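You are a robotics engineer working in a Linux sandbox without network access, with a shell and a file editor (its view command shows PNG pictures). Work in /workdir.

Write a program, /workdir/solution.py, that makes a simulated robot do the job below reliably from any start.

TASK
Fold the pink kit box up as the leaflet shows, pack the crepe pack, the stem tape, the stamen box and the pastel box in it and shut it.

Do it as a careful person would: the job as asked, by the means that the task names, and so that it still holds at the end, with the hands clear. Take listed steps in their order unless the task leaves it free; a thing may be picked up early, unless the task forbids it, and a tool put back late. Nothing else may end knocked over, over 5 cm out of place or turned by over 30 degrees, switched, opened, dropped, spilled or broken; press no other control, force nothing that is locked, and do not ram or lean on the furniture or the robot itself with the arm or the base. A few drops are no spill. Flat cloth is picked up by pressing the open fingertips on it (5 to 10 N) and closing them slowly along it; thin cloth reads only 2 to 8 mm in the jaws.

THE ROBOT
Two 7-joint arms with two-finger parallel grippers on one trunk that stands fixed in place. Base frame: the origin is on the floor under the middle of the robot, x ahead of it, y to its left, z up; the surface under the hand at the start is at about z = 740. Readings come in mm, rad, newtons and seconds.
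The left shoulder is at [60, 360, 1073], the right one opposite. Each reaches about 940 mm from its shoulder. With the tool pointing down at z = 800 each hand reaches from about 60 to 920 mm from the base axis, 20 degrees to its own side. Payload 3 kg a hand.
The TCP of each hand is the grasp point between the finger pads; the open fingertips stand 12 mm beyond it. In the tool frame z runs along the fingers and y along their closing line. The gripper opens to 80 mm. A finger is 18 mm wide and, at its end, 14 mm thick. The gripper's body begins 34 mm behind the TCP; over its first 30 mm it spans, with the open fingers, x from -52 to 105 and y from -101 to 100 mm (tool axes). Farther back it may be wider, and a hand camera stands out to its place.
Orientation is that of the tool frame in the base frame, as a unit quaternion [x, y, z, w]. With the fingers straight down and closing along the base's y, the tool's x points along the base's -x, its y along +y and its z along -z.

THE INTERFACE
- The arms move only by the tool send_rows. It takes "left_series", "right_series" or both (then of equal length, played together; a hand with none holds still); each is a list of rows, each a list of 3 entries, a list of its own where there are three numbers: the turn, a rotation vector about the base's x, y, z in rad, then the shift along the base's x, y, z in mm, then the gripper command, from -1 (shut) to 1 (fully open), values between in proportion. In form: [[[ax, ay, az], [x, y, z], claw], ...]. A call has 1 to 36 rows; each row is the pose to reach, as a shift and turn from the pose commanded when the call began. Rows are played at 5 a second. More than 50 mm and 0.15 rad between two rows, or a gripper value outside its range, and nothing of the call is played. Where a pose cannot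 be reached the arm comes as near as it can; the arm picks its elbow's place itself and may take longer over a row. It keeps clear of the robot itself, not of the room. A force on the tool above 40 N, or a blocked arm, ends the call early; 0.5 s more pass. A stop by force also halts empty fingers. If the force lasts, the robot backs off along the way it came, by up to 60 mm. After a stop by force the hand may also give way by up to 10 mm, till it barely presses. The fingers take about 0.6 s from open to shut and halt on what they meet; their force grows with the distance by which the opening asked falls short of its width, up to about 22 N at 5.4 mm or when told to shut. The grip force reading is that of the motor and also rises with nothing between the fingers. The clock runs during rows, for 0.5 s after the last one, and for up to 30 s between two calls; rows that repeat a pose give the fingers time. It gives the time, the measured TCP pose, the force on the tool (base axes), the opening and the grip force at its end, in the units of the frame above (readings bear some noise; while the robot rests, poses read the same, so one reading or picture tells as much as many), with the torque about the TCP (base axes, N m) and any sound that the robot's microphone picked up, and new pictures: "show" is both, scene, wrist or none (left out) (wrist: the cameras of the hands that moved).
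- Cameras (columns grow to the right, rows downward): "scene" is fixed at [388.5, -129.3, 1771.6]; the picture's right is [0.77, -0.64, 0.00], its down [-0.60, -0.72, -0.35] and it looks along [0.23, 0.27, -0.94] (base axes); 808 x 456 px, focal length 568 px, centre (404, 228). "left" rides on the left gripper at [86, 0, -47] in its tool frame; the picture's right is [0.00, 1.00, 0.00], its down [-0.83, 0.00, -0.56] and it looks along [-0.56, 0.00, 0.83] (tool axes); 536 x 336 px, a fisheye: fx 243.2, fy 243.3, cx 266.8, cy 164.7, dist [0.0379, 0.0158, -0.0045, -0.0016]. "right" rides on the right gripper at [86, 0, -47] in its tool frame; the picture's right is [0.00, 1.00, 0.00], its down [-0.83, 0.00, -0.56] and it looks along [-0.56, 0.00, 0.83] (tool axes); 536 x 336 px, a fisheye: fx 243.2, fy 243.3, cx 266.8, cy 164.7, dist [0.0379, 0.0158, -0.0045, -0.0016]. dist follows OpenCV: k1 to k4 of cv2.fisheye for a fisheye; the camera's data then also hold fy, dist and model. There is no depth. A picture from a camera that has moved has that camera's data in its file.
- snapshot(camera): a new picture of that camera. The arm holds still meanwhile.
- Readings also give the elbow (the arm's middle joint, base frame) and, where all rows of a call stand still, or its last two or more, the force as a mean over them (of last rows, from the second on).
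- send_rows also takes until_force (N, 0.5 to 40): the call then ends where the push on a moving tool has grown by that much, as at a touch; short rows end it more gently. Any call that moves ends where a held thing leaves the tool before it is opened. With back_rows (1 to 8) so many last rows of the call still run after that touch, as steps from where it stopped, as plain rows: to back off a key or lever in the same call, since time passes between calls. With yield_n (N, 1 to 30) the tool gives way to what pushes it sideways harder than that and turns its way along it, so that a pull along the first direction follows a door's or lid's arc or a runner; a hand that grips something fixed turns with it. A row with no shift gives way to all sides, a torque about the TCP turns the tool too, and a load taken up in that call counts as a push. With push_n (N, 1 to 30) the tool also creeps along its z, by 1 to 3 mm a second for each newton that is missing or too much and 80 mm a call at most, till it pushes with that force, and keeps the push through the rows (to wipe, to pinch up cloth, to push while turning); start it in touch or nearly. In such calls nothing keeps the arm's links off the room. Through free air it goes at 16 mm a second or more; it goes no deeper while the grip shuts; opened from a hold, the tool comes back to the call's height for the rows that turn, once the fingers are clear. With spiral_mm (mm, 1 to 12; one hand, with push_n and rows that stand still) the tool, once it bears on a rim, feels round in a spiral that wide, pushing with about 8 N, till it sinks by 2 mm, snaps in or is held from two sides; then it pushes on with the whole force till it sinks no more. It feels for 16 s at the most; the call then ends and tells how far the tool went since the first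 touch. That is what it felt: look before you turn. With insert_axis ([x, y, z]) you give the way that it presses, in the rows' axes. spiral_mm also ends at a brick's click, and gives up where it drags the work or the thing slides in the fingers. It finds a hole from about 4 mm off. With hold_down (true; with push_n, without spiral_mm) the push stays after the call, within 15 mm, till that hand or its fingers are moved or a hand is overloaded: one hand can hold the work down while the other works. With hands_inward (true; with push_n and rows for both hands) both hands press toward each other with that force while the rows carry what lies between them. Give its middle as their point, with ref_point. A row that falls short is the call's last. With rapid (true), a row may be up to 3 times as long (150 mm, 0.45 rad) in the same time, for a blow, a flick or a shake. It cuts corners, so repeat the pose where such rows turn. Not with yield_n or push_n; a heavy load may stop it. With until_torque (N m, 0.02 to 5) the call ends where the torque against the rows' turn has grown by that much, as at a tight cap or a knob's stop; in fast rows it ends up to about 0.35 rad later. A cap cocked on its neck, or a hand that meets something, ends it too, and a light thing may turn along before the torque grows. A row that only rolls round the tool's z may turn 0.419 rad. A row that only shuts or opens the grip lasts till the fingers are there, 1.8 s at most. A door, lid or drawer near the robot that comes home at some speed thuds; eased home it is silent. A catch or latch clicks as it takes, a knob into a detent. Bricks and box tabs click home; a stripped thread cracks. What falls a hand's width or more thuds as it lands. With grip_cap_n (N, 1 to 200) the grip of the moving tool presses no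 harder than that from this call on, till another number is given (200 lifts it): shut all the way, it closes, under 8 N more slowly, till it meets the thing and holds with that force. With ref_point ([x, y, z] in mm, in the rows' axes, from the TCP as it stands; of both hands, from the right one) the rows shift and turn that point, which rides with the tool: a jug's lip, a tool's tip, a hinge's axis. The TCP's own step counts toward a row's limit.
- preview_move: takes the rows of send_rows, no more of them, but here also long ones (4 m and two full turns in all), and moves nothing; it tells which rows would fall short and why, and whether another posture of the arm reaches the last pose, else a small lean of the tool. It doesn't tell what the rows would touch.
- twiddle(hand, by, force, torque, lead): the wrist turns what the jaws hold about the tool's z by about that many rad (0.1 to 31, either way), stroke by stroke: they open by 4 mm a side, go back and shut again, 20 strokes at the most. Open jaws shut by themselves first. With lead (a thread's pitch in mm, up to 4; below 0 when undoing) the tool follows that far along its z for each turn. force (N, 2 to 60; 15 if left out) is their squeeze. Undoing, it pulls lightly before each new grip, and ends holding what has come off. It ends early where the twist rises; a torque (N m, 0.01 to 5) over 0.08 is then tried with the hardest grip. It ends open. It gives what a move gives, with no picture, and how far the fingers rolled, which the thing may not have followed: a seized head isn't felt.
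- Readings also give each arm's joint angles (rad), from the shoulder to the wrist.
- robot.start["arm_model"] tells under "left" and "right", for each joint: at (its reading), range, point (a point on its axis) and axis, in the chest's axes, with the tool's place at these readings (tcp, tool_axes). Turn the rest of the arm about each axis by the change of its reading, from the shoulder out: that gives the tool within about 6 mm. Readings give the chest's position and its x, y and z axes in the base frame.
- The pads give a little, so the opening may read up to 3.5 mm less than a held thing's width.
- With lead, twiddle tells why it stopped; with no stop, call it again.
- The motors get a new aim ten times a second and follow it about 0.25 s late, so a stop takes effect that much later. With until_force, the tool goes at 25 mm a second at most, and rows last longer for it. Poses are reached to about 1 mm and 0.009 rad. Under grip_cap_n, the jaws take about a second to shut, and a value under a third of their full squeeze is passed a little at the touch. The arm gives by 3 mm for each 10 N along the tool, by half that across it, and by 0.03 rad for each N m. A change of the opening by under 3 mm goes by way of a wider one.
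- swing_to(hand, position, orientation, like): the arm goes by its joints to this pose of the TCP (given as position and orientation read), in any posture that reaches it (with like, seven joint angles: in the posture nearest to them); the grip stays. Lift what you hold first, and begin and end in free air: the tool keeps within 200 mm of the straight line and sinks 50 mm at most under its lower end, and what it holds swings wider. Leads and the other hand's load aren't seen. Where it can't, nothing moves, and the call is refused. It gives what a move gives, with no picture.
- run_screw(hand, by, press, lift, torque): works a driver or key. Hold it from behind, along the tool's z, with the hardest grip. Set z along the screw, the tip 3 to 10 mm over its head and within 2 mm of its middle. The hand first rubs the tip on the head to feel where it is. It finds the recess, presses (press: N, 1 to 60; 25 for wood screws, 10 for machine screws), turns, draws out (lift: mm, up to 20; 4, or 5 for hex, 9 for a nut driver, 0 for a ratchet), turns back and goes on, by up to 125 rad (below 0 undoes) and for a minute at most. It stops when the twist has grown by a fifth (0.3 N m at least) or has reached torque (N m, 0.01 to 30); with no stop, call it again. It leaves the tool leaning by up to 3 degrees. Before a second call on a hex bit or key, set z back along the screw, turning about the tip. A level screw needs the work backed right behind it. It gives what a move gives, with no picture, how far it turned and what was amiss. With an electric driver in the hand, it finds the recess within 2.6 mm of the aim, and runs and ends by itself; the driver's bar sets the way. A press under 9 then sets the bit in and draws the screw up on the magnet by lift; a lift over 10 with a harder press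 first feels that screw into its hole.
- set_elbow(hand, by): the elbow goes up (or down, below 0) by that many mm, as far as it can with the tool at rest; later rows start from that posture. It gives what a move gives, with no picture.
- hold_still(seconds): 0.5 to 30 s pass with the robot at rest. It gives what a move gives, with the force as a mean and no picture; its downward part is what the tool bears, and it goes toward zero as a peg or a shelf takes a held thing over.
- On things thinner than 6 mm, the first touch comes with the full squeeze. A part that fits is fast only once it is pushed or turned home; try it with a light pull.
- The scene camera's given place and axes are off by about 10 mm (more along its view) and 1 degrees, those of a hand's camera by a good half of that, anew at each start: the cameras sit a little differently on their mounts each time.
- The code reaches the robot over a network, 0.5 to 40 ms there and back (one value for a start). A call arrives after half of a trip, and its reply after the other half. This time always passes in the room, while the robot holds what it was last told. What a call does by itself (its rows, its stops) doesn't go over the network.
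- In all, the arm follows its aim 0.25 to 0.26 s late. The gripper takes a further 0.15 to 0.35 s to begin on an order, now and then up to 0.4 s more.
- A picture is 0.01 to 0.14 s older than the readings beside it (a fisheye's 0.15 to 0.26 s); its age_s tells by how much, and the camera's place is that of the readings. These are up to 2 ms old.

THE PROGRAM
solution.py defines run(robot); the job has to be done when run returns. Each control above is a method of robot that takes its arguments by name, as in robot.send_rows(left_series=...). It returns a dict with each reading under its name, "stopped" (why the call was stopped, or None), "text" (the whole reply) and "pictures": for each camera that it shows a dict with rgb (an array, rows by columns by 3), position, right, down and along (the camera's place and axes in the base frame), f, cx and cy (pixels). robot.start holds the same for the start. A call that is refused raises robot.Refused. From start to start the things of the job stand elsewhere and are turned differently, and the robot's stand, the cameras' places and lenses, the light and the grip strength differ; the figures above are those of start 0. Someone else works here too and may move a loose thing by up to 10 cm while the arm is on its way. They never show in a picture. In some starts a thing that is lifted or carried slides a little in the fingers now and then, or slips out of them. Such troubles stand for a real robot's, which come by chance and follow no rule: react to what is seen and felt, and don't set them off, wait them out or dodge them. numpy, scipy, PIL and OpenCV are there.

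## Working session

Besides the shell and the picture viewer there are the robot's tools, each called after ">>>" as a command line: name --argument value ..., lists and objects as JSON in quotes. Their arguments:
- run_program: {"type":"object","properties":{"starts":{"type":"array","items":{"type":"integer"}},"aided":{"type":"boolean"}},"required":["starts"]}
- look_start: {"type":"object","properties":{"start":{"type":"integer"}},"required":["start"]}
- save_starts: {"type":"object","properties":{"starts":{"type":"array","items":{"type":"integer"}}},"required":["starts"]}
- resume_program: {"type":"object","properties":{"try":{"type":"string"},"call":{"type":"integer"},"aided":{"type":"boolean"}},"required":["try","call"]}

Start 0 reads:
time: 0.0
left_position: [525.7, 232.6, 1049.3]
left_orientation: [0.0, 1.0, 0.0, 0.0]
left_contact_force: [-0.1, -0.2, 0.1]
left_wrist_torque: [0.0, 0.0, -0.01]
left_opening: 80.0
left_finger_force: 0.1
left_joint angles: [0.157, -0.169, 0.106, 2.32, 0.021, 0.99, 0.25]
left_elbow: [86.4, 345.0, 1399.8]
right_position: [604.6, -265.9, 1059.3]
right_orientation: [0.0, 1.0, 0.0, 0.0]
right_contact_force: [-0.2, 0.3, 0.4]
right_wrist_torque: [-0.01, -0.01, 0.01]
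right_opening: 80.0
right_finger_force: 0.0
right_joint angles: [0.093, 0.026, 0.08, 2.066, -0.002, 1.047, 0.175]
right_elbow: [150.7, -345.2, 1386.6]
chest position: [-0.2, -0.0, 1073.2]
chest axes: [[1.0, -0.0004, 0.0], [0.0004, 1.0, 0.0], [0.0, 0.0, 1.0]]
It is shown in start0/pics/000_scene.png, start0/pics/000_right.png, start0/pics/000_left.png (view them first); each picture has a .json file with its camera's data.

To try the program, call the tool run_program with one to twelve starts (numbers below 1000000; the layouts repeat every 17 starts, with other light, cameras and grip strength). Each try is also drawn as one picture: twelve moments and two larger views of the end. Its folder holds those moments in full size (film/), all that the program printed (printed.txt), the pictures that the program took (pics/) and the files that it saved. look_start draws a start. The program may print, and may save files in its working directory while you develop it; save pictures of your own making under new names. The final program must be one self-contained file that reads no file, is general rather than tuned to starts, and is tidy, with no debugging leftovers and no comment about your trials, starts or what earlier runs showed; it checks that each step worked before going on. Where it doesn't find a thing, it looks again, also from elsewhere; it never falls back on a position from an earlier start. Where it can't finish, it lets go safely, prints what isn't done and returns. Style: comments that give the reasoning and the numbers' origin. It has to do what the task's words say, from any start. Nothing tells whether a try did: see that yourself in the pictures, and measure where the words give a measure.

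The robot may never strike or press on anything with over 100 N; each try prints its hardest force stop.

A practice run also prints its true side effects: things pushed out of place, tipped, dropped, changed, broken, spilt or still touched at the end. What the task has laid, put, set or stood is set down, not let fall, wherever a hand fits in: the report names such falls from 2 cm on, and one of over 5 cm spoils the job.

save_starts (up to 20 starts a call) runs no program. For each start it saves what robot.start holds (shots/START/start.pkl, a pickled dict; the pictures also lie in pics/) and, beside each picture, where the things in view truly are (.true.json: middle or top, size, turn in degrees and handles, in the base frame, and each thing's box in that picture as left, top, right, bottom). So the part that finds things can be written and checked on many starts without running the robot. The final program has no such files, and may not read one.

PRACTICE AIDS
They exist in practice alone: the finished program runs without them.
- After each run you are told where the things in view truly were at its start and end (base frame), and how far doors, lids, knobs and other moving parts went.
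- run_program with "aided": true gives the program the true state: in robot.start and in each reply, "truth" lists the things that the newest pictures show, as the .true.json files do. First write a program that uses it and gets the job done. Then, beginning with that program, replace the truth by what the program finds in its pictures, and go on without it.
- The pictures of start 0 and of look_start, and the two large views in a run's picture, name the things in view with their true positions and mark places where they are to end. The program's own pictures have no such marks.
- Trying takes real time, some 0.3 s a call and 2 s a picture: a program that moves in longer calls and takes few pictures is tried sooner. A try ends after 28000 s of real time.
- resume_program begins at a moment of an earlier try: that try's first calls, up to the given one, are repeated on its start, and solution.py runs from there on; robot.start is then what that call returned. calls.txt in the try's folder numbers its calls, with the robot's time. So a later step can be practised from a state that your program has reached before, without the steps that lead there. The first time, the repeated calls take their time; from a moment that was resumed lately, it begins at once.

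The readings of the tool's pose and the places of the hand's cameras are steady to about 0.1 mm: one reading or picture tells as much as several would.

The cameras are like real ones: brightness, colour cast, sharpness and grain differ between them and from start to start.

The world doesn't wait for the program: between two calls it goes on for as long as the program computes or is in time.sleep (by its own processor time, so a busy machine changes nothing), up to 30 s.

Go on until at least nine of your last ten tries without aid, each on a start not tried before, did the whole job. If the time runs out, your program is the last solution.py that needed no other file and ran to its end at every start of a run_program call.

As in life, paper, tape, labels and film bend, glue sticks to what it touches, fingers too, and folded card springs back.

```bash
cd /workdir; ls -laR . | head -50; cat start0/pics/*.json; nproc; free -g; python3 -V
```

```text
.:
total 16
drwxr-xr-x  4 agent agent 4096 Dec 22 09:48 .
drwxr-xr-x 22 root  root  4096 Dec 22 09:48 ..
drwxr-xr-x  2 agent agent 4096 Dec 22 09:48 pics
drwxr-xr-x  3 agent agent 4096 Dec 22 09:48 start0

./pics:
total 8
drwxr-xr-x 2 agent agent 4096 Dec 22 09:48 .
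drwxr-xr-x 4 agent agent 4096 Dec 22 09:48 ..

./start0:
total 12
drwxr-xr-x 3 agent agent 4096 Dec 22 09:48 .
drwxr-xr-x 4 agent agent 4096 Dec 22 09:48 ..
drwxr-xr-x 2 agent agent 4096 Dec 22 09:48 pics

./start0/pics:
total 996
drwxr-xr-x 2 agent agent   4096 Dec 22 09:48 .
drwxr-xr-x 3 agent agent   4096 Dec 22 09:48 ..
-rw-r--r-- 1 agent agent    264 Jan  1  1970 000_left.json
-rw-r--r-- 1 agent agent 237899 Jan  1  1970 000_left.png
-rw-r--r-- 1 agent agent    270 Jan  1  1970 000_right.json
-rw-r--r-- 1 agent agent 241383 Jan  1  1970 000_right.png
-rw-r--r-- 1 agent agent    196 Jan  1  1970 000_scene.json
-rw-r--r-- 1 agent agent 512421 Jan  1  1970 000_scene.png
{"position": [440.4, 232.6, 1096.2], "right": [0.002, 1.0, 0.0015], "down": [0.827, -0.0025, 0.5622], "along": [0.5622, 0.0, -0.827], "f": 243.2, "cx": 266.8, "cy": 164.7, "fy": 243.3, "dist": [0.0379, 0.0158, -0.0045, -0.0016], "model": "fisheye", "age_s": 0.235}{"position": [518.2, -267.0, 1106.5], "right": [0.0018, 1.0, 0.0009], "down": [0.8272, -0.0021, 0.562], "along": [0.562, -0.0003, -0.8272], "f": 243.2, "cx": 266.8, "cy": 164.7, "fy": 243.3, "dist": [0.0379, 0.0158, -0.0045, -0.0016], "model": "fisheye", "age_s": 0.161}{"position": [388.5, -129.3, 1771.6], "right": [0.7654, -0.6436, 0.0], "down": [-0.6021, -0.716, -0.3534], "along": [0.2274, 0.2705, -0.9355], "f": 567.5, "cx": 404.0, "cy": 228.0, "age_s": 0.096}2
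               total        used        free      shared  buff/cache   available
Mem:               3           0           3           0           0           3
Swap:              0           0           0
Python 3.13.15
```

View /workdir/start0/pics/000_scene.png

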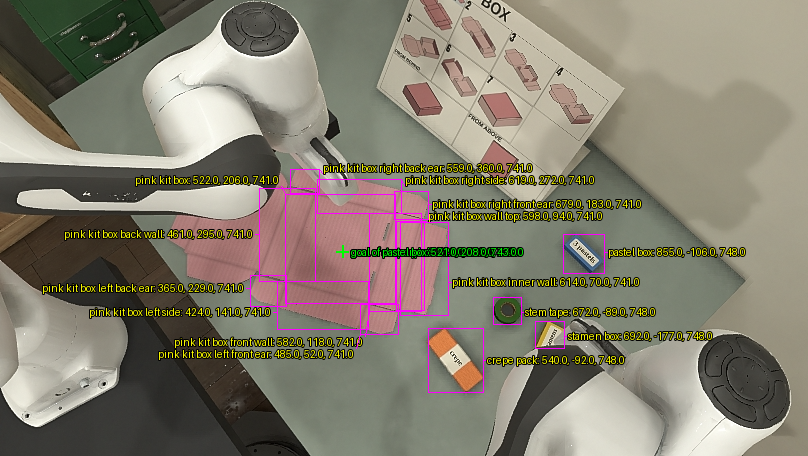

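View /workdir/start0/pics/000_right.png

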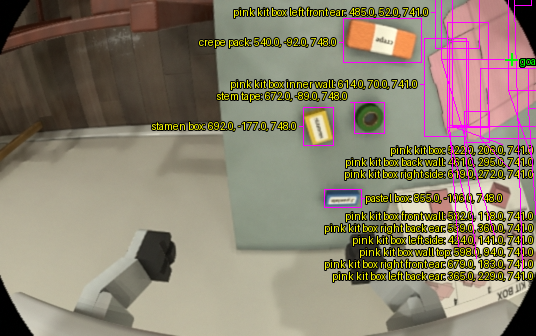

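View /workdir/start0/pics/000_left.png

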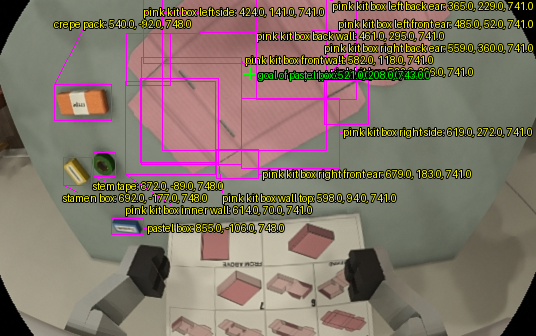

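>>> save_starts --starts '[0,1,2,3,4,5,6,7,8,9,10,11,12,13,14,15,16]'

```text
shots/0: start.pkl, pics/000_scene.true.json, pics/000_right.true.json, pics/000_left.true.json
shots/1: start.pkl, pics/000_scene.true.json, pics/000_right.true.json, pics/000_left.true.json
shots/2: start.pkl, pics/000_scene.true.json, pics/000_right.true.json, pics/000_left.true.json
shots/3: start.pkl, pics/000_scene.true.json, pics/000_right.true.json, pics/000_left.true.json
shots/4: start.pkl, pics/000_scene.true.json, pics/000_right.true.json, pics/000_left.true.json
shots/5: start.pkl, pics/000_scene.true.json, pics/000_right.true.json, pics/000_left.true.json
shots/6: start.pkl, pics/000_scene.true.json, pics/000_right.true.json, pics/000_left.true.json
shots/7: start.pkl, pics/000_scene.true.json, pics/000_right.true.json, pics/000_left.true.json
shots/8: start.pkl, pics/000_scene.true.json, pics/000_right.true.json, pics/000_left.true.json
shots/9: start.pkl, pics/000_scene.true.json, pics/000_right.true.json, pics/000_left.true.json
shots/10: start.pkl, pics/000_scene.true.json, pics/000_right.true.json, pics/000_left.true.json
shots/11: start.pkl, pics/000_scene.true.json, pics/000_right.true.json, pics/000_left.true.json
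shots/12: start.pkl, pics/000_scene.true.json, pics/000_right.true.json, pics/000_left.true.json
shots/13: start.pkl, pics/000_scene.true.json, pics/000_right.true.json, pics/000_left.true.json
shots/14: start.pkl, pics/000_scene.true.json, pics/000_right.true.json, pics/000_left.true.json
shots/15: start.pkl, pics/000_scene.true.json, pics/000_right.true.json, pics/000_left.true.json
shots/16: start.pkl, pics/000_scene.true.json, pics/000_right.true.json, pics/000_left.true.json
```

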